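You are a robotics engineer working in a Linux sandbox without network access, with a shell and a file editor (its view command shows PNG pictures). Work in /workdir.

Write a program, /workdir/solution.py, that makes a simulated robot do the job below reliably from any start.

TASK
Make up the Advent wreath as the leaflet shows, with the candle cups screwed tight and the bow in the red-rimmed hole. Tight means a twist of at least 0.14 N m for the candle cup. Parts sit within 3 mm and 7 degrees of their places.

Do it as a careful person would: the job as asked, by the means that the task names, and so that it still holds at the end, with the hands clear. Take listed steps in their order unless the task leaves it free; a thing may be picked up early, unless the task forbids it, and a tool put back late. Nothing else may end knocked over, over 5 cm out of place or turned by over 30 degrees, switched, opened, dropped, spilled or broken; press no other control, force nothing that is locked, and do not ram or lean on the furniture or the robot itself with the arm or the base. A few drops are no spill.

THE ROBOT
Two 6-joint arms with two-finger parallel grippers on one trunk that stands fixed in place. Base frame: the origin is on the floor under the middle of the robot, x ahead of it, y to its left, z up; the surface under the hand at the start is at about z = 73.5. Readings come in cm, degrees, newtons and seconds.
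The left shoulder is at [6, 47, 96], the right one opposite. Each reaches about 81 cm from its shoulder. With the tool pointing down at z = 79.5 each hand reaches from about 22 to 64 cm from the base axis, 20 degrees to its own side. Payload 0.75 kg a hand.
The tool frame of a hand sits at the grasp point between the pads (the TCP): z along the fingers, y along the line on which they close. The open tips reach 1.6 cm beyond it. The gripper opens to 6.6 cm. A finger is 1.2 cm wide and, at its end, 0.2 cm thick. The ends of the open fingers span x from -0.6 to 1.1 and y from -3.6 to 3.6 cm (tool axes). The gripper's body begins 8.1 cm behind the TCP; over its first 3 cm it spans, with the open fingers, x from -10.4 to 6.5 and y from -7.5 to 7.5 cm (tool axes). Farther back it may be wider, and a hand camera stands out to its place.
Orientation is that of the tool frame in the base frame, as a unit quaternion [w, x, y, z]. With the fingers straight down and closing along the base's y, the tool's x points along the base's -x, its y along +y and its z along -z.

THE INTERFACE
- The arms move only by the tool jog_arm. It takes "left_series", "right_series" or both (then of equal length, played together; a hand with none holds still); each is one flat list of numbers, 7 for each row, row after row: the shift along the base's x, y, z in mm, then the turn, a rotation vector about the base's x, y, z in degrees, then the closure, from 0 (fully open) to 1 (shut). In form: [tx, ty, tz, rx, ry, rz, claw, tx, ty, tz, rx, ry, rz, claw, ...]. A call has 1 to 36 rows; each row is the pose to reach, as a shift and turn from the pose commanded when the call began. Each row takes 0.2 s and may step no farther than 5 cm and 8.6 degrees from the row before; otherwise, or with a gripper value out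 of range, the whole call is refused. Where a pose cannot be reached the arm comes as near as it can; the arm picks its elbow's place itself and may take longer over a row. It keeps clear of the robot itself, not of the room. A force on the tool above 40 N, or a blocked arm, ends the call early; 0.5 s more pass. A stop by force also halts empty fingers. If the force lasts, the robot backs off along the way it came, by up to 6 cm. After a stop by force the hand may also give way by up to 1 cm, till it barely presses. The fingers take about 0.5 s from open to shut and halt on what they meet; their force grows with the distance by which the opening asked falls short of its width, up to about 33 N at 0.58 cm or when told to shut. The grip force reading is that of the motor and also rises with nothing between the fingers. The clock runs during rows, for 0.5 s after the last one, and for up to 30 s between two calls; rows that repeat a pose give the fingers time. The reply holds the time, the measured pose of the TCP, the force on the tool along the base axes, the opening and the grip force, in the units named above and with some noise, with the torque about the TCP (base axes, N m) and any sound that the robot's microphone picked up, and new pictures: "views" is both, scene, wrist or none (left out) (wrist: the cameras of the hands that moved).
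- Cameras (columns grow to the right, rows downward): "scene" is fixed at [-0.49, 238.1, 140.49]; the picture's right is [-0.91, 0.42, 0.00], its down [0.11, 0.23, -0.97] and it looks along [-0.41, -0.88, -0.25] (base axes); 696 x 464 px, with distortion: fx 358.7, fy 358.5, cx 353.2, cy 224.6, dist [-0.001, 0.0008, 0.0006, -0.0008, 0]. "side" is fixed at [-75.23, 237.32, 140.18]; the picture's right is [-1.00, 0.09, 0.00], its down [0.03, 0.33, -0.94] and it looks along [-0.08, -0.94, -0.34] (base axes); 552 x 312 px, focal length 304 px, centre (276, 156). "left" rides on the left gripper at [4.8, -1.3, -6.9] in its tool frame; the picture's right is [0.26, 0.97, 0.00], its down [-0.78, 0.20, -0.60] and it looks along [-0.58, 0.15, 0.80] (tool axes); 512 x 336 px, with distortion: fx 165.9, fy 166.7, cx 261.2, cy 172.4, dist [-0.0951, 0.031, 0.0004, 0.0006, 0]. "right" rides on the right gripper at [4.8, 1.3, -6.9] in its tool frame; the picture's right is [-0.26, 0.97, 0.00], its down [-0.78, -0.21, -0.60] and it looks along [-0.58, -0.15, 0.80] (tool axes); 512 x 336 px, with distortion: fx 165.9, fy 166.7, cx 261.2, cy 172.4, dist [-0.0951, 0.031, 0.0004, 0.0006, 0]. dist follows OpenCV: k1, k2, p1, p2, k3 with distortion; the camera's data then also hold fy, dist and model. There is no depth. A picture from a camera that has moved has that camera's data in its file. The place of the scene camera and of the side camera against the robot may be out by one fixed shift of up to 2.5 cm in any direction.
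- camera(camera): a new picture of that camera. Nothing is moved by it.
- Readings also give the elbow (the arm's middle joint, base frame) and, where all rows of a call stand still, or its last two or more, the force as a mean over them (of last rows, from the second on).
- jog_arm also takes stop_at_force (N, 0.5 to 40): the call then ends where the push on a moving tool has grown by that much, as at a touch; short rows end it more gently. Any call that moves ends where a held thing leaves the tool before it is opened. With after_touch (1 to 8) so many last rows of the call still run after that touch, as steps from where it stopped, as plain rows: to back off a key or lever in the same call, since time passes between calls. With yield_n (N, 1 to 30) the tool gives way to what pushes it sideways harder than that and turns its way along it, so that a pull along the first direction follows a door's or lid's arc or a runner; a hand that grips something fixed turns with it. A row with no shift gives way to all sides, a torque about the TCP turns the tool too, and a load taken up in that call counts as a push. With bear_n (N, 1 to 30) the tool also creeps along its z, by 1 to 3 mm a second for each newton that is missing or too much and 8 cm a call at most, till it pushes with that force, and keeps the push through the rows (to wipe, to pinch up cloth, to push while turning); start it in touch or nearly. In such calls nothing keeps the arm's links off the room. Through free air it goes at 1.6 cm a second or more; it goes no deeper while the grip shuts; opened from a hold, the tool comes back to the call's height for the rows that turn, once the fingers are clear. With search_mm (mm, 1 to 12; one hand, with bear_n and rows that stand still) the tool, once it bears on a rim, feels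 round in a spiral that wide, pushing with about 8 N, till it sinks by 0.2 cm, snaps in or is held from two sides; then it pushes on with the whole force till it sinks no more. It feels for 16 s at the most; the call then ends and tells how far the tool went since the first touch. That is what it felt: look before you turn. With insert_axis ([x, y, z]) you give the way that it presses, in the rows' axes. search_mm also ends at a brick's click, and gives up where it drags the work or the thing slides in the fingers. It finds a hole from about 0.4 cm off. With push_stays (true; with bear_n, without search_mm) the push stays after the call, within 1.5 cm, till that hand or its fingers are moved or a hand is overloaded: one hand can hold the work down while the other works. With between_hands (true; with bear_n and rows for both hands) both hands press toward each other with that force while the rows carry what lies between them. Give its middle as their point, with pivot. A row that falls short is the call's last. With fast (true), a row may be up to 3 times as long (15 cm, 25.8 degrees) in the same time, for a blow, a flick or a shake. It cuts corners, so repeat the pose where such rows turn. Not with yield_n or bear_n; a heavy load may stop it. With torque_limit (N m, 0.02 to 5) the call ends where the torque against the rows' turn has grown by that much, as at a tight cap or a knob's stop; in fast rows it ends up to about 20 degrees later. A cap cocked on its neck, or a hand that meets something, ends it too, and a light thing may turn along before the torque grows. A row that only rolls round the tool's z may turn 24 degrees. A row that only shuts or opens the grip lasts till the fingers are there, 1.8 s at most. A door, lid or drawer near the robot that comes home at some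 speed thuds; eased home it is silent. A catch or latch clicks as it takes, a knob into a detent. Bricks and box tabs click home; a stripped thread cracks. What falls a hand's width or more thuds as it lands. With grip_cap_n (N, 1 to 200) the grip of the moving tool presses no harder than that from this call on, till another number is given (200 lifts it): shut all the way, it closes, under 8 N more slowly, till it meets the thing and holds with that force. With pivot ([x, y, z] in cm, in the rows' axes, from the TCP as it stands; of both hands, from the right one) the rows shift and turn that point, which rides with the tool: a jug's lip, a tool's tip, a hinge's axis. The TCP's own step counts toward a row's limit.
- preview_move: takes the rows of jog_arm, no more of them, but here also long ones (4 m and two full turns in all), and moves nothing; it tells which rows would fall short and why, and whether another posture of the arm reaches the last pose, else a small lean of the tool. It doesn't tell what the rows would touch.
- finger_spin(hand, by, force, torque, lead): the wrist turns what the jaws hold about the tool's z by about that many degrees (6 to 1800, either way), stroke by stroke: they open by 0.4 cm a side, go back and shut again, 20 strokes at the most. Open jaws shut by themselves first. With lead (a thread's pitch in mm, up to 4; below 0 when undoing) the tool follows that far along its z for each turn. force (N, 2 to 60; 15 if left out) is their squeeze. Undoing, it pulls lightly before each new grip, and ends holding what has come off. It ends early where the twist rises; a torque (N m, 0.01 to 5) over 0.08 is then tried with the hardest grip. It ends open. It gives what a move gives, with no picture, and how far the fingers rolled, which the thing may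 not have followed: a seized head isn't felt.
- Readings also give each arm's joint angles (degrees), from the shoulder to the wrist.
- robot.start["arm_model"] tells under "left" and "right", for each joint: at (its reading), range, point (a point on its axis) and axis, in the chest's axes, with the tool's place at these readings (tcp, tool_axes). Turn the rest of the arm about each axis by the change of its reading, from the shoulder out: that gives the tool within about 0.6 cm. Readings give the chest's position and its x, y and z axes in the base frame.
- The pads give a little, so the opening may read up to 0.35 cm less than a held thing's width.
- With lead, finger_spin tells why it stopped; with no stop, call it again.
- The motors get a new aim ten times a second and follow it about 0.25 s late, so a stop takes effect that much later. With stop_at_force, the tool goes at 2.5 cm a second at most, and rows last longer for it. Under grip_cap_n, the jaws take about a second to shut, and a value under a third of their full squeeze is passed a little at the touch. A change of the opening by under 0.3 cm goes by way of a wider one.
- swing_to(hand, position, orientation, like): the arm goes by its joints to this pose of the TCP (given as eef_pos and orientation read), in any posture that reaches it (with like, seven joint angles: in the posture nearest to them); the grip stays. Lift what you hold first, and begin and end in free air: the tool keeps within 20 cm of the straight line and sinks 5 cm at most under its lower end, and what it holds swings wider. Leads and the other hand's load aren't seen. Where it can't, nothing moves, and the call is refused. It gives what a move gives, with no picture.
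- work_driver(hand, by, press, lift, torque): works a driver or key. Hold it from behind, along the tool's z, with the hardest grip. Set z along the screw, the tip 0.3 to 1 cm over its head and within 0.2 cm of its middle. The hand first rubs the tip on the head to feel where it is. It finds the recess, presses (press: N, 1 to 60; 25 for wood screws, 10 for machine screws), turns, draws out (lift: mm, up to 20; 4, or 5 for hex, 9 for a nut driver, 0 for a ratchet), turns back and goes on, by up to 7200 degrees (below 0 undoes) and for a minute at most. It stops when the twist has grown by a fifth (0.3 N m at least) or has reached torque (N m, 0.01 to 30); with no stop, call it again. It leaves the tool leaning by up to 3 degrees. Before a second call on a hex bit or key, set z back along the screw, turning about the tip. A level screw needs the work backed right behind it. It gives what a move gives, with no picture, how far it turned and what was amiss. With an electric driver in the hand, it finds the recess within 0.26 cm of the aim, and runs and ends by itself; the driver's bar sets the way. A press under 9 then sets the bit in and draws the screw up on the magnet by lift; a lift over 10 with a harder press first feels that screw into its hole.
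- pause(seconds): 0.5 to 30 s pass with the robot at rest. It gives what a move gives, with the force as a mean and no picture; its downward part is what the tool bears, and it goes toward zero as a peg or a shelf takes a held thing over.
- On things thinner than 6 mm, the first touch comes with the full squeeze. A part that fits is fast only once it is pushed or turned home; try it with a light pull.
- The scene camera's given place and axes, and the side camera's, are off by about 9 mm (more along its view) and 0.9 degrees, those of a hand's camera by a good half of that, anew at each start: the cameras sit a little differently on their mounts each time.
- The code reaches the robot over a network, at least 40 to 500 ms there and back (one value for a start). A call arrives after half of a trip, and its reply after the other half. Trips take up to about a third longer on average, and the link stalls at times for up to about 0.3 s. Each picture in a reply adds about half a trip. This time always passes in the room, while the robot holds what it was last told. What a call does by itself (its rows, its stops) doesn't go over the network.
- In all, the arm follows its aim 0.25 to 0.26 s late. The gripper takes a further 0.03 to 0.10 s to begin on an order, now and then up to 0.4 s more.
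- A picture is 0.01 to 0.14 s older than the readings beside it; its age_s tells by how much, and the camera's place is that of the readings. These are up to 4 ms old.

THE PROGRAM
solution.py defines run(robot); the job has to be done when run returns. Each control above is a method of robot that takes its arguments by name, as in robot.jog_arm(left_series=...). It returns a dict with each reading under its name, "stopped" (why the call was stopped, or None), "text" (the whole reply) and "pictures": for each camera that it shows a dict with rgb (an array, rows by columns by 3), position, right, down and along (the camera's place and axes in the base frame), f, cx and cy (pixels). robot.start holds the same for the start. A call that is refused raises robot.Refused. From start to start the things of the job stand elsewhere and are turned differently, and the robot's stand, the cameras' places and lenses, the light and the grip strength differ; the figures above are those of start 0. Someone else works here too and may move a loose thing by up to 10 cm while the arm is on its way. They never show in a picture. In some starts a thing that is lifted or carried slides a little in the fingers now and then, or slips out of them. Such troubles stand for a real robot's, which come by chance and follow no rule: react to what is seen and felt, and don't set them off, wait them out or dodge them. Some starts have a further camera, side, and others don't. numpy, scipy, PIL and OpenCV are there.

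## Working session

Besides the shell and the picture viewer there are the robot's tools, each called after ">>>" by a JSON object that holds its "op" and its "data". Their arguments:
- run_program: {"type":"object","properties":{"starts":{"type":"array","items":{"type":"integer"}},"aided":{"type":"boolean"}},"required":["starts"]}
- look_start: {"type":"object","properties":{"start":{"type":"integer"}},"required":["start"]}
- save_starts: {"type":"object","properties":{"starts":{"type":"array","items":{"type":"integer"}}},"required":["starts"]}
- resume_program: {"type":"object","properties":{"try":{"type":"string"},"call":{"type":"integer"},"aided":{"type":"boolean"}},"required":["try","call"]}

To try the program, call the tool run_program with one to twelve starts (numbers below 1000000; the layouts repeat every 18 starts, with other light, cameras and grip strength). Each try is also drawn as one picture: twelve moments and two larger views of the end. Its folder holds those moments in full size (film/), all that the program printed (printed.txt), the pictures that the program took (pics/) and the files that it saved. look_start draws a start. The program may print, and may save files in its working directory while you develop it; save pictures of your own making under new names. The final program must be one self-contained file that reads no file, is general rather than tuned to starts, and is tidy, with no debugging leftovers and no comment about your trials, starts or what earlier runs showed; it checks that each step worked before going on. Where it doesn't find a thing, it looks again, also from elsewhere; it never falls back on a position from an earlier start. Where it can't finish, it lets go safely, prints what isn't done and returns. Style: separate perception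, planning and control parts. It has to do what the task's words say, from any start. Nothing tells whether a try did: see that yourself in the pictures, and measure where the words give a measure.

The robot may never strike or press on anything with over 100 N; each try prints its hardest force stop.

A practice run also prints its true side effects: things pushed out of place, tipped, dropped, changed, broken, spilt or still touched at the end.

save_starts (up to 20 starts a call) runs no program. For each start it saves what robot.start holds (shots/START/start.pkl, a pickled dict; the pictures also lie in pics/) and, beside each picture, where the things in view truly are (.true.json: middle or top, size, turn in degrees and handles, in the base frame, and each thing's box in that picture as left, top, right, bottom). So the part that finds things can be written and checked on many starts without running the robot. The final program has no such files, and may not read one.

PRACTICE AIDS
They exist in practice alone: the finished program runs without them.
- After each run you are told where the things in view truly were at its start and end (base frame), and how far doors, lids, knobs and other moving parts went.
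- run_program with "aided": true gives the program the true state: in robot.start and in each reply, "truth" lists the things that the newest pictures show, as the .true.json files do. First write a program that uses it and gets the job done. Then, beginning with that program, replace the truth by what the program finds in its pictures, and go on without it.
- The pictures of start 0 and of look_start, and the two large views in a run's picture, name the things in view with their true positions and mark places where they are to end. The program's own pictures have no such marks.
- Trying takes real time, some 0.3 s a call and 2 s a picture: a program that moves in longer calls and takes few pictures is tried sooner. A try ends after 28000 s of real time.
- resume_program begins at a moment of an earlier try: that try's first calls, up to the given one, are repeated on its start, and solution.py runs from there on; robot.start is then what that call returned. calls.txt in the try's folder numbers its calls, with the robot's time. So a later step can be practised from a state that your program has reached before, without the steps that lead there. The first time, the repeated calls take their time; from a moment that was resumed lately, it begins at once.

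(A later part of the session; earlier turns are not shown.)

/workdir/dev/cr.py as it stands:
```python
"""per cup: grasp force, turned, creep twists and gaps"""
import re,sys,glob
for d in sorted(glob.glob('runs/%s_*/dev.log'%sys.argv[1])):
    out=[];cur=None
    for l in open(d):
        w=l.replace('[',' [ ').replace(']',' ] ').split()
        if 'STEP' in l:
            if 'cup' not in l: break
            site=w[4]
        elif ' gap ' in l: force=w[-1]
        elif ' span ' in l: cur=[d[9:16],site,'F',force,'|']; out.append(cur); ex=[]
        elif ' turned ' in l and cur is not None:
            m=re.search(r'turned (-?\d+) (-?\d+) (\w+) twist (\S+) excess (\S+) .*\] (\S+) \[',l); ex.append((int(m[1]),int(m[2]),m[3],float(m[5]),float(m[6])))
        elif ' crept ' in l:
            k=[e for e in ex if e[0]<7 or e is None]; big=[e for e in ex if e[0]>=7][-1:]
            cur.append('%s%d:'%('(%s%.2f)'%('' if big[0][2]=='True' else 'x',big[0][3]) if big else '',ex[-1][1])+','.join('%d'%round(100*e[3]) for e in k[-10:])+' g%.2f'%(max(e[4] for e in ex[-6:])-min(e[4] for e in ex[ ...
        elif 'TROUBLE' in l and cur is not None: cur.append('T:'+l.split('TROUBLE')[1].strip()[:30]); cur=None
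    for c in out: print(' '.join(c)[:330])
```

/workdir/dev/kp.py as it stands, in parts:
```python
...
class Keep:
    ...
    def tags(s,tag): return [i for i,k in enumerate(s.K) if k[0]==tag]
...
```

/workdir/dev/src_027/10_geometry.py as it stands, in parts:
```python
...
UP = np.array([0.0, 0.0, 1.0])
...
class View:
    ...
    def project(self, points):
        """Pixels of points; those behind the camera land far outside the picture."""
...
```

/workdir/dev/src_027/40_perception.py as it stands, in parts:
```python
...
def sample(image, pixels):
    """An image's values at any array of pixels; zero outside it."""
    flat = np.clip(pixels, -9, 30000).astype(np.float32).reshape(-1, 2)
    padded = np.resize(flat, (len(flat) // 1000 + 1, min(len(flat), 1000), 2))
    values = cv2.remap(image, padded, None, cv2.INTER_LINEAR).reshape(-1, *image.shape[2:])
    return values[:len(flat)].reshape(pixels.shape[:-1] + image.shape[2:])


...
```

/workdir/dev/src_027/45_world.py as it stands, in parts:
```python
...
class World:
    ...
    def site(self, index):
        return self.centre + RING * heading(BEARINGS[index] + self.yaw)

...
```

>>> {"op": "run_program", "data": {"starts": [37,40,41,42,44,47,48,49,50,51,52,53]}}

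```text
start 37: the program ran to its end; ended at 2395 s after 887 calls; force stops 0; side effects: none; picture: runs/027_start37/film.png
truly, at the start (base frame, cm): pink candle middle [53.6, 31.2, 81.2], turned -90.0 degrees; purple candle middle [53.6, 42.4, 81.2], turned -90.0 degrees; purple candle middle [53.6, 36.8, 81.2], turned -90.0 degrees; purple candle middle [53.6, 25.6, 81.2], turned -90.0 degrees; pine cone pick middle [50.0, -34.3, 75.9], turned 135.0 degrees; pine cone pick middle [54.4, -38.3, 75.6], turned 63.0 degrees; pine cone pick middle [58.4, -40.1, 75.0], turned 35.0 degrees; pine cone pick middle [44.0, -38.1, 75.7], turned 61.0 degrees; red bauble pick middle [36.4, -28.3, 75.6], turned 164.0 degrees; red bauble pick middle [42.2, -16.4, 77.3], turned -5.0 degrees; gold bauble pick middle [47.8, -30.5, 75.6], turned -62.0 degrees; gold bauble pick middle [66.9, -38.0, 75.4], turned -68.0 degrees; bow pick middle [30.9, -14.5, 77.0], turned 78.0 degrees; candle cup middle [50.6, 50.8, 75.3], turned 111.0 degrees; candle cup middle [26.3, 42.5, 76.0], turned 174.0 degrees; candle cup middle [26.9, 34.6, 76.0], turned 126.0 degrees
truly, at the end (base frame, cm): pink candle middle [32.3, -3.2, 85.1], turned 49.0 degrees; purple candle middle [49.3, -3.6, 85.1], turned 2.0 degrees; purple candle middle [49.6, 13.4, 85.1], turned 77.0 degrees; purple candle middle [32.6, 13.8, 85.1], turned -156.0 degrees; pine cone pick middle [36.7, 16.3, 78.4], turned 164.0 degrees; pine cone pick middle [36.2, -5.9, 78.4], turned 119.0 degrees; pine cone pick middle [45.6, 16.1, 78.4], turned -82.0 degrees; pine cone pick middle [45.2, -6.1, 78.4], turned -60.0 degrees; red bauble pick middle [40.7, -6.9, 78.1], turned -27.0 degrees; red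 bauble pick middle [41.2, 17.1, 78.1], turned -35.0 degrees; gold bauble pick middle [52.8, 7.4, 78.1], turned -54.0 degrees; gold bauble pick middle [52.7, 2.4, 78.1], turned -144.0 degrees; bow pick middle [29.0, 5.3, 77.8], turned 167.0 degrees; candle cup middle [32.3, -3.2, 79.1], turned -176.0 degrees; candle cup middle [32.6, 13.8, 79.1], turned 145.0 degrees; candle cup middle [49.6, 13.4, 79.1], turned -173.0 degrees
Trying the red again: the red has moved
Trying the red again: the red is no longer there
The wreath is made up.

start 40: the program ran to its end; ended at 2665 s after 960 calls; force stops 0; side effects: none; picture: runs/027_start40/film.png
truly, at the start (base frame, cm): pink candle middle [53.6, 31.2, 81.2], turned -90.0 degrees; purple candle middle [53.6, 42.4, 81.2], turned -90.0 degrees; purple candle middle [53.6, 36.8, 81.2], turned -90.0 degrees; purple candle middle [53.6, 25.6, 81.2], turned -90.0 degrees; pine cone pick middle [50.3, -48.9, 75.0], turned 167.0 degrees; pine cone pick middle [39.1, -38.1, 76.2], turned -61.0 degrees; pine cone pick middle [39.8, -26.7, 76.2], turned 69.0 degrees; pine cone pick middle [65.4, -28.1, 75.9], turned 101.0 degrees; red bauble pick middle [46.6, -27.2, 75.6], turned 130.0 degrees; red bauble pick middle [29.7, -27.8, 75.6], turned 139.0 degrees; gold bauble pick middle [46.3, -11.0, 75.6], turned 162.0 degrees; gold bauble pick middle [57.9, -32.1, 75.6], turned 89.0 degrees; bow pick middle [29.3, -23.9, 76.2], turned -31.0 degrees; candle cup middle [40.3, 31.6, 76.0], turned -91.0 degrees; candle cup middle [32.0, 42.6, 76.0], turned -137.0 degrees; candle cup middle [42.6, 43.8, 76.0], turned 66.0 degrees
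truly, at the end (base frame, cm): pink candle middle [32.2, -3.1, 85.1], turned 46.0 degrees; purple candle middle [49.2, -3.4, 85.1], turned -16.0 degrees; purple candle middle [49.5, 13.6, 85.1], turned 76.0 degrees; purple candle middle [32.5, 13.8, 85.1], turned -150.0 degrees; pine cone pick middle [45.2, -5.9, 78.4], turned 124.0 degrees; pine cone pick middle [36.2, -5.8, 78.4], turned 1.0 degrees; pine cone pick middle [45.5, 16.3, 78.4], turned 51.0 degrees; pine cone pick middle [36.5, 16.5, 78.4], turned -43.0 degrees; red bauble pick middle [41.0, 17.3, 78.1], turned 133.0 degrees; red bauble pick middle [40.7, -6.7, 78.1], turned 144.0 degrees; gold bauble pick middle [52.5, 2.6, 78.1], turned -109.0 degrees; gold bauble pick middle [52.6, 7.6, 78.1], turned 97.0 degrees; bow pick middle [28.8, 5.4, 77.8], turned 148.0 degrees; candle cup middle [49.2, -3.4, 79.1], turned -105.0 degrees; candle cup middle [32.5, 13.8, 79.1], turned -134.0 degrees; candle cup middle [49.5, 13.6, 79.1], turned 36.0 degrees
Trying the red again: the red has moved
The wreath is made up.

start 41: the program ran to its end; ended at 2532 s after 975 calls; force stops 0; side effects: none; picture: runs/027_start41/film.png
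truly, at the start (base frame, cm): pink candle middle [53.6, 26.2, 81.2], turned -90.0 degrees; purple candle middle [53.6, 37.4, 81.2], turned -90.0 degrees; purple candle middle [53.6, 31.8, 81.2], turned -90.0 degrees; purple candle middle [53.6, 20.6, 81.2], turned -90.0 degrees; pine cone pick middle [55.3, -37.8, 78.0], turned -79.0 degrees; pine cone pick middle [48.8, -38.7, 75.9], turned 170.0 degrees; pine cone pick middle [45.6, -42.6, 75.8], turned 36.0 degrees; red bauble pick middle [37.7, -24.2, 75.6], turned 98.0 degrees; red bauble pick middle [36.6, -29.5, 75.6], turned 159.0 degrees; gold bauble pick middle [36.7, -34.2, 75.6], turned 75.0 degrees; gold bauble pick middle [60.1, -22.9, 75.6], turned 34.0 degrees; bow pick middle [47.5, -22.0, 76.2], turned -131.0 degrees; candle cup middle [40.3, 26.9, 76.0], turned -89.0 degrees; candle cup middle [27.1, 33.1, 76.0], turned 28.0 degrees; candle cup middle [34.3, 41.3, 76.0], turned 176.0 degrees; candle cup middle [62.9, 28.0, 76.0], turned -8.0 degrees
truly, at the end (base frame, cm): pink candle middle [31.9, -8.2, 85.1], turned -15.0 degrees; purple candle middle [48.8, -8.7, 85.1], turned 1.0 degrees; purple candle middle [49.3, 8.3, 85.1], turned 61.0 degrees; purple candle middle [32.3, 8.8, 85.1], turned -165.0 degrees; pine cone pick middle [45.3, 11.1, 78.4], turned -145.0 degrees; pine cone pick middle [36.4, 11.3, 78.4], turned 104.0 degrees; pine cone pick middle [35.8, -11.0, 78.4], turned -75.0 degrees; pine cone pick middle [44.8, -11.2, 78.4], turned -57.0 degrees; red bauble pick middle [40.9, 12.0, 78.1], turned -149.0 degrees; red bauble pick middle [40.2, -11.9, 78.1], turned -125.0 degrees; gold bauble pick middle [52.3, -2.7, 78.1], turned 84.0 degrees; gold bauble pick middle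 [52.4, 2.2, 78.1], turned -170.0 degrees; bow pick middle [28.6, 0.4, 77.8], turned 5.0 degrees; candle cup middle [48.8, -8.6, 79.1], turned -16.0 degrees; candle cup middle [31.9, -8.2, 79.1], turned -121.0 degrees; candle cup middle [49.3, 8.3, 79.1], turned -151.0 degrees
Trying the cone again: the cone is no longer there
The wreath is made up.

start 42: the program ran to its end; ended at 2505 s after 947 calls; force stops 0; side effects: none; picture: runs/027_start42/film.png
truly, at the start (base frame, cm): pink candle middle [53.6, 26.2, 81.2], turned -90.0 degrees; purple candle middle [53.6, 37.4, 81.2], turned -90.0 degrees; purple candle middle [53.6, 31.8, 81.2], turned -90.0 degrees; purple candle middle [53.6, 20.6, 81.2], turned -90.0 degrees; pine cone pick middle [55.6, -47.2, 75.3], turned -89.0 degrees; pine cone pick middle [40.9, -31.1, 76.2], turned 27.0 degrees; pine cone pick middle [38.2, -35.7, 75.9], turned -103.0 degrees; pine cone pick middle [32.3, -36.8, 75.9], turned 90.0 degrees; red bauble pick middle [45.1, -45.9, 74.7], turned -38.0 degrees; red bauble pick middle [57.0, -24.9, 75.6], turned 2.0 degrees; gold bauble pick middle [69.5, -24.7, 75.6], turned -4.0 degrees; gold bauble pick middle [47.8, -15.5, 75.6], turned 89.0 degrees; bow pick middle [27.1, -31.9, 77.0], turned 74.0 degrees; candle cup middle [60.3, 35.7, 76.0], turned -51.0 degrees; candle cup middle [48.4, 20.5, 76.0], turned 178.0 degrees; candle cup middle [47.2, 43.2, 76.0], turned -44.0 degrees
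truly, at the end (base frame, cm): pink candle middle [32.1, -8.3, 85.1], turned -15.0 degrees; purple candle middle [49.1, -8.6, 85.1], turned -42.0 degrees; purple candle middle [49.4, 8.4, 85.1], turned 61.0 degrees; purple candle middle [32.4, 8.7, 85.1], turned -166.0 degrees; pine cone pick middle [45.4, 11.1, 78.4], turned -35.0 degrees; pine cone pick middle [36.4, 11.3, 78.4], turned -91.0 degrees; pine cone pick middle [45.1, -11.1, 78.4], turned 3.0 degrees; pine cone pick middle [36.1, -11.0, 78.4], turned 77.0 degrees; red bauble pick middle [40.6, -11.9, 78.1], turned 52.0 degrees; red bauble pick middle [41.0, 12.1, 78.1], turned 76.0 degrees; gold bauble pick middle [52.5, 2.4, 78.1], turned -176.0 degrees; gold bauble pick middle [52.5, -2.6, 78.1], turned -121.0 degrees; bow pick middle [28.7, 0.3, 77.8], turned 90.0 degrees; candle cup middle [32.4, 8.7, 79.1], turned -157.0 degrees; candle cup middle [32.1, -8.3, 79.1], turned 60.0 degrees; candle cup middle [49.4, 8.4, 79.1], turned 3.0 degrees
The wreath is made up.

start 44: the program ran to its end; ended at 2739 s after 937 calls; force stops 0; side effects: none; picture: runs/027_start44/film.png
truly, at the start (base frame, cm): pink candle middle [53.6, 26.2, 81.2], turned -90.0 degrees; purple candle middle [53.6, 37.4, 81.2], turned -90.0 degrees; purple candle middle [53.6, 31.8, 81.2], turned -90.0 degrees; purple candle middle [53.6, 20.6, 81.2], turned -90.0 degrees; pine cone pick middle [63.3, -29.0, 75.9], turned 161.0 degrees; pine cone pick middle [39.4, -37.5, 75.9], turned -53.0 degrees; pine cone pick middle [37.8, -31.2, 75.9], turned -82.0 degrees; pine cone pick middle [38.0, -46.2, 75.0], turned -19.0 degrees; red bauble pick middle [69.3, -29.6, 75.6], turned 30.0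 degrees; gold bauble pick middle [49.8, -23.8, 75.6], turned 89.0 degrees; gold bauble pick middle [22.6, -39.3, 75.6], turned -166.0 degrees; bow pick middle [27.5, -20.7, 77.0], turned -31.0 degrees; candle cup middle [25.7, 31.9, 76.0], turned 23.0 degrees; candle cup middle [27.7, 25.0, 76.0], turned 135.0 degrees; candle cup middle [27.9, 38.7, 76.0], turned -99.0 degrees; candle cup middle [55.8, 42.5, 76.0], turned -3.0 degrees
truly, at the end (base frame, cm): pink candle middle [31.9, -7.9, 85.1], turned -14.0 degrees; purple candle middle [48.8, -8.4, 85.1], turned 2.0 degrees; purple candle middle [49.4, 8.5, 85.1], turned 62.0 degrees; purple candle middle [32.4, 9.1, 85.1], turned -165.0 degrees; pine cone pick middle [36.5, 11.6, 78.4], turned -167.0 degrees; pine cone pick middle [35.7, -10.6, 78.4], turned -30.0 degrees; pine cone pick middle [44.8, -11.0, 78.4], turned 129.0 degrees; pine cone pick middle [45.5, 11.3, 78.4], turned -132.0 degrees; red bauble pick middle [41.0, 12.3, 78.1], turned -91.0 degrees; red bauble pick middle [40.3, -11.6, 78.1], turned -120.0 degrees; gold bauble pick middle [52.4, 2.5, 78.1], turned -81.0 degrees; gold bauble pick middle [52.2, -2.5, 78.1], turned 165.0 degrees; bow pick middle [28.6, 0.7, 77.8], turned -16.0 degrees; candle cup middle [49.4, 8.5, 79.1], turned -123.0 degrees; candle cup middle [48.8, -8.4, 79.1], turned -167.0 degrees; candle cup middle [32.4, 9.1, 79.1], turned -159.0 degrees
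Trying the cone again: no cone to be found
The wreath is made up.

start 47: the program ran to its end; ended at 2345 s after 892 calls; force stops 0; side effects: none; picture: runs/027_start47/film.png
truly, at the start (base frame, cm): pink candle middle [53.6, 26.2, 81.2], turned -90.0 degrees; purple candle middle [53.6, 37.4, 81.2], turned -90.0 degrees; purple candle middle [53.6, 31.8, 81.2], turned -90.0 degrees; purple candle middle [53.6, 20.6, 81.2], turned -90.0 degrees; pine cone pick middle [47.5, -49.2, 75.0], turned 102.0 degrees; pine cone pick middle [57.1, -33.6, 76.2], turned 112.0 degrees; pine cone pick middle [39.6, -34.8, 75.9], turned -108.0 degrees; pine cone pick middle [29.1, -27.3, 75.9], turned 171.0 degrees; red bauble pick middle [37.6, -59.2, 74.7], turned -161.0 degrees; red bauble pick middle [49.5, -17.1, 75.6], turned 120.0 degrees; gold bauble pick middle [30.9, -53.3, 74.7], turned 56.0 degrees; gold bauble pick middle [63.6, -27.8, 75.6], turned 30.0 degrees; bow pick middle [50.6, -35.9, 76.3], turned -50.0 degrees; candle cup middle [31.1, 24.7, 76.0], turned 164.0 degrees; candle cup middle [27.7, 32.8, 76.0], turned -92.0 degrees; candle cup middle [41.0, 19.1, 76.0], turned 128.0 degrees
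truly, at the end (base frame, cm): pink candle middle [32.2, -8.3, 85.1], turned -15.0 degrees; purple candle middle [49.2, -8.6, 85.1], turned -44.0 degrees; purple candle middle [49.5, 8.4, 85.1], turned 62.0 degrees; purple candle middle [32.5, 8.7, 85.1], turned -150.0 degrees; pine cone pick middle [45.2, -11.1, 78.4], turned -86.0 degrees; pine cone pick middle [36.5, 11.3, 78.4], turned -135.0 degrees; pine cone pick middle [45.5, 11.2, 78.4], turned -125.0 degrees; pine cone pick middle [36.2, -11.0, 78.4], turned 93.0 degrees; red bauble pick middle [41.1, 12.1, 78.1], turned 154.0 degrees; red bauble pick middle [40.7, -11.9, 78.1], turned 115.0 degrees; gold bauble pick middle [52.7, 2.4, 78.1], turned -72.0 degrees; gold bauble pick middle [52.5, -2.6, 78.1], turned 173.0 degrees; bow pick middle [28.9, 0.3, 77.8], turned -53.0 degrees; candle cup middle [32.2, -8.3, 79.1], turned 20.0 degrees; candle cup middle [32.5, 8.7, 79.1], turned -116.0 degrees; candle cup middle [49.5, 8.4, 79.1], turned 161.0 degrees
Trying the cup again: the fingers can't get round the cup
Trying the gold again: the fingers can't get at the gold
The wreath is made up.

start 48: the program ran to its end; ended at 2540 s after 900 calls; force stops 0; side effects: none; picture: runs/027_start48/film.png
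truly, at the start (base frame, cm): pink candle middle [53.6, 31.2, 81.2], turned -90.0 degrees; purple candle middle [53.6, 42.4, 81.2], turned -90.0 degrees; purple candle middle [53.6, 36.8, 81.2], turned -90.0 degrees; purple candle middle [53.6, 25.6, 81.2], turned -90.0 degrees; pine cone pick middle [64.9, -35.1, 75.9], turned -156.0 degrees; pine cone pick middle [57.1, -45.4, 75.3], turned 73.0 degrees; pine cone pick middle [50.0, -25.8, 75.9], turned 3.0 degrees; pine cone pick middle [31.2, -17.3, 75.9], turned 141.0 degrees; red bauble pick middle [56.6, -14.1, 75.6], turned 19.0 degrees; gold bauble pick middle [34.7, -10.0, 75.6], turned 80.0 degrees; gold bauble pick middle [22.6, -7.6, 75.6], turned 86.0 degrees; bow pick middle [27.6, -28.7, 77.0], turned 145.0 degrees; candle cup middle [31.1, 26.4, 76.0], turned 147.0 degrees; candle cup middle [45.4, 43.2, 76.0], turned -57.0 degrees; candle cup middle [36.9, 37.4, 76.0], turned -166.0 degrees; candle cup middle [63.3, 39.2, 76.0], turned -132.0 degrees
truly, at the end (base frame, cm): pink candle middle [32.4, -3.1, 85.1], turned 43.0 degrees; purple candle middle [49.4, -3.4, 85.1], turned 2.0 degrees; purple candle middle [49.7, 13.6, 85.1], turned 76.0 degrees; purple candle middle [32.7, 13.9, 85.1], turned -150.0 degrees; pine cone pick middle [45.8, 16.3, 78.4], turned -31.0 degrees; pine cone pick middle [36.4, -5.7, 78.4], turned 126.0 degrees; pine cone pick middle [45.3, -5.9, 78.4], turned 56.0 degrees; pine cone pick middle [36.8, 16.5, 78.4], turned -105.0 degrees; red bauble pick middle [41.3, 17.3, 78.1], turned -69.0 degrees; red bauble pick middle [40.8, -6.7, 78.1], turned -93.0 degrees; gold bauble pick middle [52.9, 7.6, 78.1], turned -90.0 degrees; gold bauble pick middle [52.7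, 2.5, 78.1], turned -115.0 degrees; bow pick middle [29.1, 5.5, 77.8], turned 145.0 degrees; candle cup middle [49.7, 13.6, 79.1], turned -179.0 degrees; candle cup middle [49.4, -3.4, 79.1], turned 153.0 degrees; candle cup middle [32.4, -3.0, 79.1], turned 19.0 degrees
The wreath is made up.

start 49: the program ran to its end; ended at 2414 s after 912 calls; force stops 0; side effects: none; picture: runs/027_start49/film.png
truly, at the start (base frame, cm): pink candle middle [53.6, 26.2, 81.2], turned -90.0 degrees; purple candle middle [53.6, 37.4, 81.2], turned -90.0 degrees; purple candle middle [53.6, 31.8, 81.2], turned -90.0 degrees; purple candle middle [53.6, 20.6, 81.2], turned -90.0 degrees; pine cone pick middle [49.8, -39.6, 75.9], turned -57.0 degrees; pine cone pick middle [36.6, -40.3, 75.9], turned -67.0 degrees; pine cone pick middle [40.1, -49.4, 75.0], turned 132.0 degrees; pine cone pick middle [34.2, -20.1, 75.9], turned 24.0 degrees; red bauble pick middle [57.8, -24.2, 75.6], turned 179.0 degrees; red bauble pick middle [39.1, -39.0, 75.6], turned 138.0 degrees; gold bauble pick middle [27.1, -16.1, 75.6], turned 122.0 degrees; gold bauble pick middle [73.6, -40.2, 75.6], turned -31.0 degrees; bow pick middle [62.7, -25.4, 76.2], turned -119.0 degrees; candle cup middle [62.8, 40.1, 76.0], turned -62.0 degrees; candle cup middle [29.0, 29.6, 76.0], turned -166.0 degrees; candle cup middle [46.2, 28.6, 76.0], turned 120.0 degrees
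truly, at the end (base frame, cm): pink candle middle [32.1, -8.2, 85.1], turned 0.0 degrees; purple candle middle [49.1, -8.6, 85.1], turned -45.0 degrees; purple candle middle [49.4, 8.3, 85.1], turned 61.0 degrees; purple candle middle [32.4, 8.7, 85.1], turned -167.0 degrees; pine cone pick middle [45.5, 11.1, 78.4], turned -171.0 degrees; pine cone pick middle [36.5, 11.3, 78.4], turned -99.0 degrees; pine cone pick middle [36.0, -11.0, 78.4], turned 99.0 degrees; pine cone pick middle [45.0, -11.2, 78.4], turned 98.0 degrees; red bauble pick middle [41.0, 12.0, 78.1], turned -138.0 degrees; red bauble pick middle [40.5, -11.9, 78.1], turned 167.0 degrees; bow pick middle [28.7, 0.3, 77.8], turned 42.0 degrees; candle cup middle [49.0, -8.6, 79.1], turned -131.0 degrees; candle cup middle [32.1, -8.3, 79.1], turned 62.0 degrees; candle cup middle [32.4, 8.7, 79.1], turned -171.0 degrees; candle cup middle [49.4, 8.3, 79.1], turned 37.0 degrees
The wreath is made up.

start 50: the program ran to its end; ended at 2442 s after 918 calls; force stops 0; side effects: none; picture: runs/027_start50/film.png
truly, at the start (base frame, cm): pink candle middle [53.6, 26.2, 81.2], turned -90.0 degrees; purple candle middle [53.6, 37.4, 81.2], turned -90.0 degrees; purple candle middle [53.6, 31.8, 81.2], turned -90.0 degrees; purple candle middle [53.6, 20.6, 81.2], turned -90.0 degrees; pine cone pick middle [57.0, -54.0, 75.3], turned -96.0 degrees; pine cone pick middle [39.7, -16.2, 76.2], turned -22.0 degrees; pine cone pick middle [57.3, -48.5, 75.3], turned 60.0 degrees; pine cone pick middle [61.2, -26.4, 75.9], turned -83.0 degrees; red bauble pick middle [50.3, -16.3, 75.6], turned -25.0 degrees; red bauble pick middle [51.7, -37.4, 77.3], turned -1.0 degrees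; gold bauble pick middle [56.5, -25.3, 75.6], turned 18.0 degrees; gold bauble pick middle [50.2, -50.2, 74.7], turned -69.0 degrees; bow pick middle [27.6, -25.0, 77.0], turned 179.0 degrees; candle cup middle [30.5, 38.1, 76.0], turned 66.0 degrees; candle cup middle [30.2, 18.5, 76.0], turned -88.0 degrees; candle cup middle [26.8, 25.2, 76.0], turned 52.0 degrees
truly, at the end (base frame, cm): pink candle middle [32.4, -8.5, 85.1], turned 0.0 degrees; purple candle middle [49.4, -8.5, 85.1], turned -43.0 degrees; purple candle middle [49.5, 8.5, 85.1], turned 61.0 degrees; purple candle middle [32.5, 8.5, 85.1], turned -165.0 degrees; pine cone pick middle [45.4, -11.1, 78.4], turned -89.0 degrees; pine cone pick middle [36.5, 11.1, 78.4], turned 44.0 degrees; pine cone pick middle [36.4, -11.1, 78.4], turned 79.0 degrees; pine cone pick middle [45.5, 11.1, 78.4], turned -147.0 degrees; red bauble pick middle [41.0, 12.0, 78.1], turned -79.0 degrees; red bauble pick middle [40.9, -12.0, 78.1], turned 32.0 degrees; gold bauble pick middle [52.7, 2.4, 78.1], turned 170.0 degrees; gold bauble pick middle [52.7, -2.5, 78.1], turned 147.0 degrees; bow pick middle [29.0, 0.1, 77.8], turned -153.0 degrees; candle cup middle [32.5, 8.5, 79.1], turned 8.0 degrees; candle cup middle [49.5, 8.5, 79.1], turned 30.0 degrees; candle cup middle [49.4, -8.5, 79.1], turned 161.0 degrees
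The wreath is made up.

start 51: the program ran to its end; ended at 2341 s after 837 calls; force stops 0; side effects: none; picture: runs/027_start51/film.png
truly, at the start (base frame, cm): pink candle middle [53.6, 26.2, 81.2], turned -90.0 degrees; purple candle middle [53.6, 37.4, 81.2], turned -90.0 degrees; purple candle middle [53.6, 31.8, 81.2], turned -90.0 degrees; purple candle middle [53.6, 20.6, 81.2], turned -90.0 degrees; pine cone pick middle [53.6, -19.9, 78.0], turned -90.0 degrees; pine cone pick middle [38.6, -31.9, 75.9], turned 128.0 degrees; pine cone pick middle [46.8, -54.5, 75.3], turned 98.0 degrees; pine cone pick middle [57.2, -46.3, 75.0], turned -156.0 degrees; red bauble pick middle [48.3, -40.6, 75.6], turned -122.0 degrees; red bauble pick middle [73.7, -34.1, 75.6], turned 0.0 degrees; gold bauble pick middle [27.4, -11.7, 75.6], turned -156.0 degrees; gold bauble pick middle [40.5, -55.8, 74.7], turned -96.0 degrees; bow pick middle [33.9, -36.2, 77.0], turned -176.0 degrees; candle cup middle [29.8, 33.4, 76.0], turned -167.0 degrees; candle cup middle [35.2, 43.0, 76.0], turned 147.0 degrees; candle cup middle [31.1, 22.8, 76.0], turned 105.0 degrees
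truly, at the end (base frame, cm): pink candle middle [31.8, -7.9, 85.1], turned -14.0 degrees; purple candle middle [48.8, -8.4, 85.1], turned 1.0 degrees; purple candle middle [49.2, 8.6, 85.1], turned 62.0 degrees; purple candle middle [32.3, 9.0, 85.1], turned -165.0 degrees; pine cone pick middle [44.8, -10.9, 78.4], turned 134.0 degrees; pine cone pick middle [45.3, 11.4, 78.4], turned 31.0 degrees; pine cone pick middle [36.3, 11.6, 78.4], turned 135.0 degrees; pine cone pick middle [35.8, -10.7, 78.4], turned -74.0 degrees; red bauble pick middle [40.2, -11.7, 78.1], turned -103.0 degrees; red bauble pick middle [40.8, 12.3, 78.1], turned 87.0 degrees; gold bauble pick middle [52.2, -2.5, 78.1], turned -120.0 degrees; gold bauble pick middle [52.4, 2.5, 78.1], turned -110.0 degrees; bow pick middle [28.5, 0.6, 77.8], turned -147.0 degrees; candle cup middle [48.8, -8.4, 79.1], turned -133.0 degrees; candle cup middle [32.3, 9.0, 79.1], turned 153.0 degrees; candle cup middle [31.8, -7.9, 79.1], turned -34.0 degrees
The wreath is made up.

start 52: the program ran to its end; ended at 3249 s after 1005 calls; force stops 0; side effects: none; picture: runs/027_start52/film.png
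truly, at the start (base frame, cm): pink candle middle [53.6, 16.2, 81.2], turned -90.0 degrees; purple candle middle [53.6, 27.4, 81.2], turned -90.0 degrees; purple candle middle [53.6, 21.8, 81.2], turned -90.0 degrees; purple candle middle [53.6, 10.6, 81.2], turned -90.0 degrees; pine cone pick middle [60.1, -49.4, 75.9], turned 146.0 degrees; pine cone pick middle [48.2, -34.5, 75.9], turned -34.0 degrees; pine cone pick middle [31.0, -40.3, 75.9], turned -147.0 degrees; pine cone pick middle [57.9, -35.2, 75.9], turned -12.0 degrees; red bauble pick middle [50.2, -29.0, 75.6], turned 108.0 degrees; red bauble pick middle [74.0, -46.5, 75.6], turned -1.0 degrees; gold bauble pick middle [37.2, -32.5, 75.6], turned -83.0 degrees; gold bauble pick middle [34.2, -47.9, 75.6], turned 123.0 degrees; bow pick middle [31.5, -45.7, 76.3], turned 100.0 degrees; candle cup middle [63.5, 28.1, 76.0], turned -99.0 degrees; candle cup middle [27.8, 23.7, 76.0], turned 153.0 degrees; candle cup middle [35.1, 32.8, 76.0], turned 129.0 degrees
truly, at the end (base frame, cm): pink candle middle [32.3, -18.3, 85.1], turned -37.0 degrees; purple candle middle [49.3, -18.6, 85.1], turned -37.0 degrees; purple candle middle [49.7, -1.6, 85.1], turned 31.0 degrees; purple candle middle [32.7, -1.3, 85.1], turned -135.0 degrees; pine cone pick middle [45.3, -21.1, 78.4], turned -76.0 degrees; pine cone pick middle [45.7, 1.1, 78.4], turned 122.0 degrees; pine cone pick middle [36.2, -21.0, 78.4], turned 100.0 degrees; pine cone pick middle [36.7, 1.3, 78.4], turned -134.0 degrees; red bauble pick middle [40.7, -21.9, 78.1], turned 89.0 degrees; red bauble pick middle [41.2, 2.1, 78.1], turned -100.0 degrees; gold bauble pick middle [52.8, -7.7, 78.1], turned 68.0 degrees; gold bauble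 pick middle [52.7, -12.7, 78.1], turned 118.0 degrees; bow pick middle [29.0, -9.7, 77.8], turned 180.0 degrees; candle cup middle [32.3, -18.2, 79.1], turned -80.0 degrees; candle cup middle [49.6, -1.6, 79.1], turned 9.0 degrees; candle cup middle [32.7, -1.3, 79.1], turned -72.0 degrees
Trying the cup again: the cup is no longer there
Trying the cup again: the part is out of reach
Trying the cup again: the part is out of reach
Trying the cup again: the cup is no longer there
Trying the cup again: the part is out of reach
Trying the cup again: the part is out of reach
The wreath is made up.

start 53: the program ran to its end; ended at 2858 s after 932 calls; force stops 0; side effects: none; picture: runs/027_start53/film.png
truly, at the start (base frame, cm): pink candle middle [53.6, 26.2, 81.2], turned -90.0 degrees; purple candle middle [53.6, 37.4, 81.2], turned -90.0 degrees; purple candle middle [53.6, 31.8, 81.2], turned -90.0 degrees; purple candle middle [53.6, 20.6, 81.2], turned -90.0 degrees; pine cone pick middle [39.9, -38.8, 75.9], turned -14.0 degrees; pine cone pick middle [52.5, -43.1, 75.6], turned 65.0 degrees; pine cone pick middle [32.5, -39.2, 75.9], turned 81.0 degrees; pine cone pick middle [38.3, -20.8, 75.9], turned -145.0 degrees; red bauble pick middle [56.8, -41.2, 75.6], turned -35.0 degrees; red bauble pick middle [38.3, -36.7, 76.8], turned -166.0 degrees; gold bauble pick middle [56.7, -37.6, 76.5], turned 74.0 degrees; gold bauble pick middle [39.6, -24.7, 75.6], turned -107.0 degrees; bow pick middle [46.3, -43.3, 77.0], turned 177.0 degrees; candle cup middle [41.7, 19.4, 76.0], turned -105.0 degrees; candle cup middle [28.3, 25.1, 76.0], turned 38.0 degrees; candle cup middle [33.1, 39.8, 76.0], turned -113.0 degrees
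truly, at the end (base frame, cm): pink candle middle [31.8, -7.8, 85.1], turned 1.0 degrees; purple candle middle [48.8, -8.4, 85.1], turned 3.0 degrees; purple candle middle [49.4, 8.6, 85.1], turned 55.0 degrees; purple candle middle [32.4, 9.2, 85.1], turned -166.0 degrees; pine cone pick middle [36.4, 11.6, 78.4], turned -106.0 degrees; pine cone pick middle [44.7, -10.9, 78.4], turned -64.0 degrees; pine cone pick middle [45.5, 11.4, 78.4], turned -174.0 degrees; pine cone pick middle [35.7, -10.6, 78.4], turned 58.0 degrees; red bauble pick middle [40.2, -11.6, 78.1], turned -30.0 degrees; red bauble pick middle [41.0, 12.4, 78.1], turned -33.0 degrees; gold bauble pick middle [52.4, 2.5, 78.1], turned 165.0 degrees; gold bauble pick middle [52.3, -2.5, 78.1], turned -14.0 degrees; bow pick middle [28.6, 0.8, 77.8], turned -118.0 degrees; candle cup middle [48.8, -8.4, 79.1], turned -150.0 degrees; candle cup middle [32.4, 9.2, 79.1], turned 92.0 degrees; candle cup middle [31.8, -7.8, 79.1], turned -63.0 degrees
Trying the cup again: the cup has moved
Trying the cup again: the cup is no longer there
Trying the red again: the red has moved
The wreath is made up.
```

View /workdir/runs/027_start49/film.png

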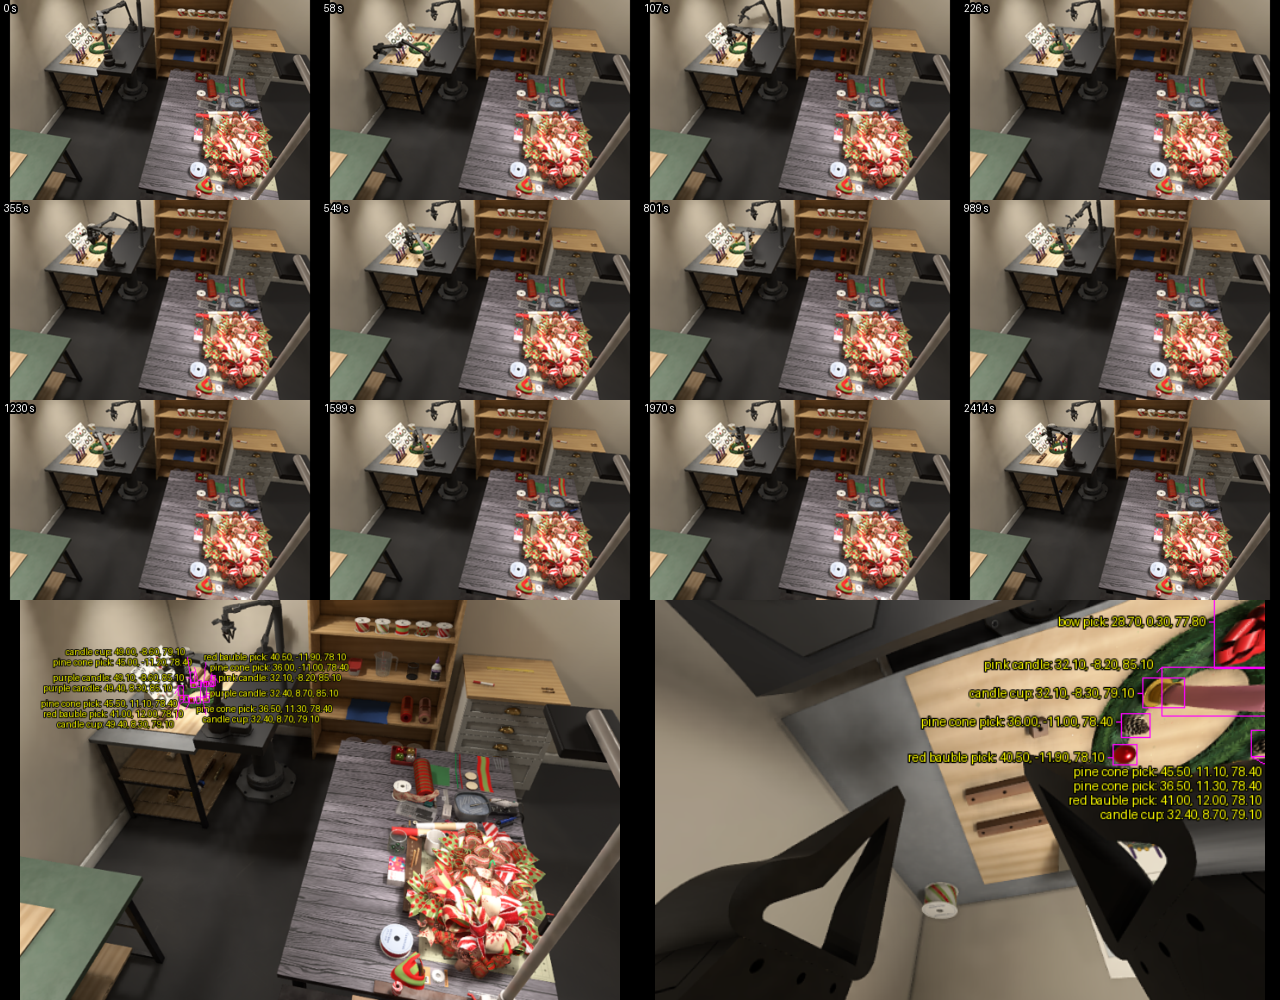

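```bash
cd /workdir; export OMP_NUM_THREADS=1; python3 dev/cr.py 027 | cut -c1-220; grep -E "TROUBLE|CRASH" runs/027_*/dev.log | cut -c1-200; grep -h END runs/027_*/dev.log; cat runs/027_start49/printed.txt; ls runs/027_start49/film
```

```text
start37 8 F 32.70 | (0.12)1086:6,9,24,24,25,32 g0.01 | 1095:17,34,46 g0.00 |
start37 5 F 33.00 | (0.22)1088:21,25,23,33 g0.00 | 1094:37,30 g0.01 |
start37 12 F 33.40 | (0.16)1105:19,29,17,27,37 g0.05 | 1119:-1,19,26,36 g0.05 |
start37 1 F 33.00 | (0.13)1091:13,20,24,27,26 g0.00 | 1097:44,45 g0.03 |
start40 8 F 33.00 | (0.24)1082:30,42 g0.01 | 1097:14,9,20,33 g0.05 |
start40 5 F 32.50 | (0.19)1104:25,26,20,27,45 g0.01 | 1114:15,30,43 g0.02 |
start40 12 F 32.90 | (0.15)1104:21,23,28,22,48 g0.02 | 1114:7,32,47 g0.01 |
start40 1 F 32.60 | (0.14)1089:25,26,21,37 g0.04 | 1095:37,42 g0.00 |
start41 8 F 25.30 | (0.21)1113:20,21,22,23,30 g0.06 | 1130:7,1,14,26,33 g0.05 |
start41 5 F 25.10 | (0.15)1156:20,28,27 g0.01 | 1163:25,28 g0.02 |
start41 12 F 25.00 | (0.13)404:-3,5,4,2,-3,-4,0,9,2,-1 g0.00 | (0.13)1112:24,26,27 g0.07 | 1123:13,24,33 g0.00 |
start41 1 F 24.60 | (0.17)1094:28,25 g0.00 | 1127:19,27,23,24,15,10,15,2,12,28 g0.04 |
start42 8 F 22.90 | (0.17)1089:19,19,28,29 g0.00 | 1114:13,12,10,3,5,28,28 g0.05 |
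start42 5 F 22.90 | (0.18)1143:20,24,21,19,26,20,14,14,7,-1 g0.08 | 1178:14,15,5,7,5,7,25,26,19,18 g0.07 |
start42 12 F 23.20 | (0.22)1134:23,23,22,21,19,18,10,8,5,14 g0.05 | 1170:0,10,28,21,20,15,6,4,3,12 g0.06 |
start42 1 F 23.40 | (0.16)1076:14,23,28,29 g0.00 | 1098:7,0,13,19,25,30 g0.06 |
start44 8 F 32.80 | (0.13)1080:18,19,18,20,32 g0.00 | 1098:12,8,11,34,44 g0.04 |
start44 5 F 33.40 | (0.15)1102:22,25,25,41 g0.03 | 1108:28,37 g0.01 |
start44 12 F 32.50 | (0.21)1094:20,37 g0.01 | 1101:32,28 g0.03 |
start44 1 F 33.20 | (0.13)1079:16,15,19,27,26 g0.00 | 1103:25,21,15,21,7,26,34 g0.06 |
start47 8 F 30.90 | (0.17)1099:20,27,28 g0.00 | 1112:16,15,30,51 g0.01 |
start47 5 F 31.20 | T:Trouble("the fingers can't get
start47 5 F 31.50 | (0.16)1122:16,19,20,22,22,13,9,25,19,35 g0.08 | 1128:42,36 g0.01 |
start47 12 F 31.30 | (0.18)1116:17,21,28,22,34 g0.04 | 1132:22,19,11,17,38 g0.06 |
start47 1 F 31.00 | (0.16)1070:22,19,22,19,30,30 g0.00 | 1079:16,28,43 g0.00 |
start48 8 F 33.00 | (0.23)1093:21,35 g0.00 | 1120:24,24,16,13,7,15,31,47 g0.08 |
start48 5 F 33.50 | (0.20)1104:22,25,22,26,38 g0.00 | 1119:4,13,35,41 g0.06 |
start48 12 F 33.00 | (0.17)1116:18,19,9,5,20,26,24,26,39 g0.05 | 1132:36,11,15,19,38 g0.11 |
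start48 1 F 32.50 | (0.13)1091:16,19,16,30,25 g0.01 | 1097:20,45 g0.01 |
start49 8 F 24.30 | (0.17)1093:28,25 g0.02 | 1129:25,23,24,20,15,10,6,-3,21,33 g0.05 |
start49 5 F 23.90 | (0.13)1169:17,22,21,20,-4,3,3,17,25,26 g0.04 | 1205:7,6,1,7,22,24,25,21,3,7 g0.05 |
start49 12 F 24.60 | (0.21)1103:22,26,23,37 g0.03 | 1109:25,30 g0.00 |
start49 1 F 24.00 | (0.17)1098:20,10,23,24,27,25,27 g0.05 | 1104:26,29 g0.03 |
start50 8 F 33.20 | (0.27)1110:22,19,26,43 g0.01 | 1123:9,15,34,41 g0.04 |
start50 5 F 33.00 | (0.14)1088:8,21,25,27 g0.02 | 1094:37,35 g0.01 |
start50 12 F 33.30 | (0.16)1090:13,17,33,48 g0.04 | 1112:24,21,6,0,18,36 g0.03 |
start50 1 F 32.80 | (0.25)1093:27,27 g0.01 | 1099:24,42 g0.01 |
start51 8 F 24.80 | (0.16)1105:18,19,25,22,33 g0.03 | 1121:5,-4,25,30 g0.04 |
start51 5 F 25.20 | (0.20)1120:22,22,26,24,21,16,15,8,0,14 g0.02 | 1126:39,24 g0.04 |
start51 12 F 25.30 | (0.21)1074:22,28,24 g0.02 | 1087:4,21,29,39 g0.04 |
start51 1 F 25.10 | (0.21)1104:17,17,18,28,31 g0.02 | 1123:-6,10,23,25,31 g0.06 |
start52 8 F 27.50 | (0.18)1096:23,26,28 g0.02 | 1103:34,40 g0.00 | T:Trouble('the cup is no longer 
start52 5 F 27.10 | (0.15)1062:19,29,29 g0.00 | 1080:7,17,19,27,37 g0.03 |
start52 12 F 27.00 | (0.12)772:-9,-5,-2,-6,-6,-11,-1,-8,-4,1 g0.00 | (0.20)1109:17,22,19,10,7,-8,15,25,33 g0.05 | 1115:28,38 g0.01 | T:Trouble('the part is out of re
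start52 1 F 27.00 | (0.12)1089:19,25,21,30,37 g0.06 | 1119:29,21,20,13,5,7,14,26,31 g0.07 |
start53 8 F 27.90 | (0.21)1101:20,26,25,32 g0.04 | 1111:20,26,44 g0.05 |
start53 5 F 28.40 | (0.18)1112:22,20,20,26,26 g0.05 | 1130:19,10,8,24,33 g0.06 | T:Trouble('the cup has moved')
start53 12 F 27.70 | (0.25)1109:21,29,23 g0.04 | 1122:15,13,34,46 g0.06 |
start53 1 F 27.90 | (0.15)1106:18,17,24,23,23,44 g0.03 | 1119:15,9,17,42 g0.02 |
runs/027_start37/dev.log:[686]   TROUBLE Trouble('the red has moved') 
runs/027_start37/dev.log:[689]   TROUBLE Trouble('the red is no longer there') 
runs/027_start40/dev.log:[757]   TROUBLE Trouble('the red has moved') 
runs/027_start41/dev.log:[487]   TROUBLE Trouble('the cone is no longer there') 
runs/027_start44/dev.log:[579]   TROUBLE Trouble('no cone to be found') 
runs/027_start47/dev.log:[226]   TROUBLE Trouble("the fingers can't get round the cup") 
runs/027_start47/dev.log:[656]   TROUBLE Trouble("the fingers can't get at the gold") 
runs/027_start52/dev.log:[161]   TROUBLE Trouble('the cup is no longer there') 
runs/027_start52/dev.log:[168]   TROUBLE Trouble('the part is out of reach') 
runs/027_start52/dev.log:[413]   TROUBLE Trouble('the part is out of reach') 
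runs/027_start52/dev.log:[422]   TROUBLE Trouble('the cup is no longer there') 
runs/027_start52/dev.log:[429]   TROUBLE Trouble('the part is out of reach') 
runs/027_start52/dev.log:[436]   TROUBLE Trouble('the part is out of reach') 
runs/027_start53/dev.log:[258]   TROUBLE Trouble('the cup has moved') 
runs/027_start53/dev.log:[262]   TROUBLE Trouble('the cup is no longer there') 
runs/027_start53/dev.log:[786]   TROUBLE Trouble('the red has moved') 
[887] END calls 887 pics 201 wall 2739 cpu 188 
[960] END calls 960 pics 207 wall 2949 cpu 199 
[975] END calls 975 pics 218 wall 2943 cpu 208 
[947] END calls 947 pics 193 wall 2868 cpu 192 
[937] END calls 937 pics 256 wall 3095 cpu 333 
[892] END calls 892 pics 190 wall 2597 cpu 175 
[900] END calls 900 pics 195 wall 2866 cpu 182 
[912] END calls 912 pics 191 wall 2663 cpu 185 
[918] END calls 918 pics 192 wall 2753 cpu 177 
[837] END calls 837 pics 177 wall 2674 cpu 167 
[1005] END calls 1005 pics 244 wall 3358 cpu 247 
[932] END calls 932 pics 210 wall 3232 cpu 203 
The wreath is made up.
00_0s.png
01_58s.png
02_107s.png
03_226s.png
04_355s.png
05_549s.png
06_801s.png
07_989s.png
08_1230s.png
09_1599s.png
10_1970s.png
11_2414s.png
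```

```bash
cd /workdir/dev; export OMP_NUM_THREADS=1; grep -E " over |looked" ../runs/027_start49/dev.log | cut -c1-120; cat > lo.py <<'E'
import sys
from kp import *
T=[]
for run in sys.argv[1:]:
    K=Keep(run); V,W=K[K.tags('looked over')[-1]]
    V=sorted(V,key=lambda v:-sample(v.clear,v.project(np.array([W.site(i)+UP for i in range(13)]))).mean())[:2]
    T.append(np.hstack([v.rgb for v in V]))
cv2.imwrite('/tmp/w/lo.png',np.vstack(T)[...,::-1])
E
python3 lo.py 027_start49; cat lg.sh; W=200 bash lg.sh 027_start52 140 185 'travel|turned|back|dry|scan'
```

```text
[904]   over 8 purple [ 0.04 -0.07 -0.45] 0.83 
[904]   over 5 purple [ 0.03 -0.    0.04] 0.83 
[904]   over 12 pink [-0.02 -0.04  0.33] 0.72 
[904]   over 1 purple [-0.2  -0.01  0.19] 0.75 
[904]   over 0 bow [-0.09 -0.05 -0.14] 0.81 
[904]   over 9 cone [ 0.01  0.11 -0.01] 0.69 
[904]   over 11 cone [-0.03 -0.03 -0.02] 0.86 
[904]   over 4 cone [ 0.04  0.09 -0.17] 0.41 
[904]   over 2 cone [ 0.17 -0.06 -0.44] 0.18 
[904]   over 7 gold [-0.07 -0.02 -0.33] 0.81 
[904]   over 6 gold [-0.07 -0.07 -0.37] 0.79 
[904]   over 10 red [ 0.01  0.04 -0.19] 1.00 
[904]   over 3 red [ 0.02  0.06 -0.51] 0.95 
[904] looked over [(2, 'cone')] #117
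#!/bin/bash
# lg.sh run from to [extra-exclude]
awk -v a=$2 -v b=$3 '{n=substr($1,2)+0} n>=a&&n<=b' /workdir/runs/$1/dev.log | grep -vE "${4:-travel|  back |  scan |TIME|  dry |  lower |  site }" | sed -E 's/ +/ /g; s/\[ /[/g; s/ \]/]/g; s/the commanded pose is now the measured one//; s/\(the readings are from after the stop[^)]*\)//' | cut -c1-${W:-190}
[145] crept 0.27 27 0.14 
[150] crept 0.37 28 0.14 
[154] confirm [-0.09 -0.11 0.44] 0.80 None None #9
[154] STEP 5 cup 
[154] TIME 1031 539 cpu 118 
[161] inspect cup [52.03 35.29 76.08] [0.21 -0.32 0.11] 0 0.29 #10
[161] TROUBLE Trouble('the cup is no longer there') 
[166] recheck purple [0.07 0.3 -0.12] 0.44 0.80 
[166] search [51.82 35.61 75.98] 4 Counter() #11
[166] STEP 5 cup 
[166] TIME 1060 583 cpu 124 
[168] inspect cup [51.91 34.62 75.49] [-0.01 -0.84 -0.45] 128 0.64 #12
[168] TROUBLE Trouble('the part is out of reach') 
[169] STEP 5 cup 
[169] TIME 1069 597 cpu 126 
[171] inspect cup [34.96 32.39 76.72] [-0.2 -0.06 -0.5] 0 0.88 #13
[171] move left 4.80 0.15 [0.24 0. 0.78] [0.5 0. -0.87] [37.74 -10.08 76.9] 
[172] pregrasp [0.67 0.13 -0.02] 0.62 #14
[174] at [0.08 0.03 0.09] [1.7 -1.2 2.5] 
[175] gap 2.56 27.30 
[177] in hand [-0.02 0.08 -0.05] 0.56 0.35 #15
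[181] lower 0.25 0.24 [37.77 -9.34 78.2] [-6.8 9.5 2.9] 2.56 
[182] lower 0.50 0.44 [37.78 -9.35 78.] [-5.3 10.5 2.5] 2.56 
[183] lower 0.75 0.71 [37.77 -9.39 77.73] [-5.9 9.1 3.] 2.56 
[184] lower 1.00 0.79 [37.82 -9.48 77.65] [-2.6 3.2 2.4] 2.56 
[185] lower 1.25 0.99 [37.82 -9.48 77.45] [-2.8 3.8 2.5] 2.56 
```

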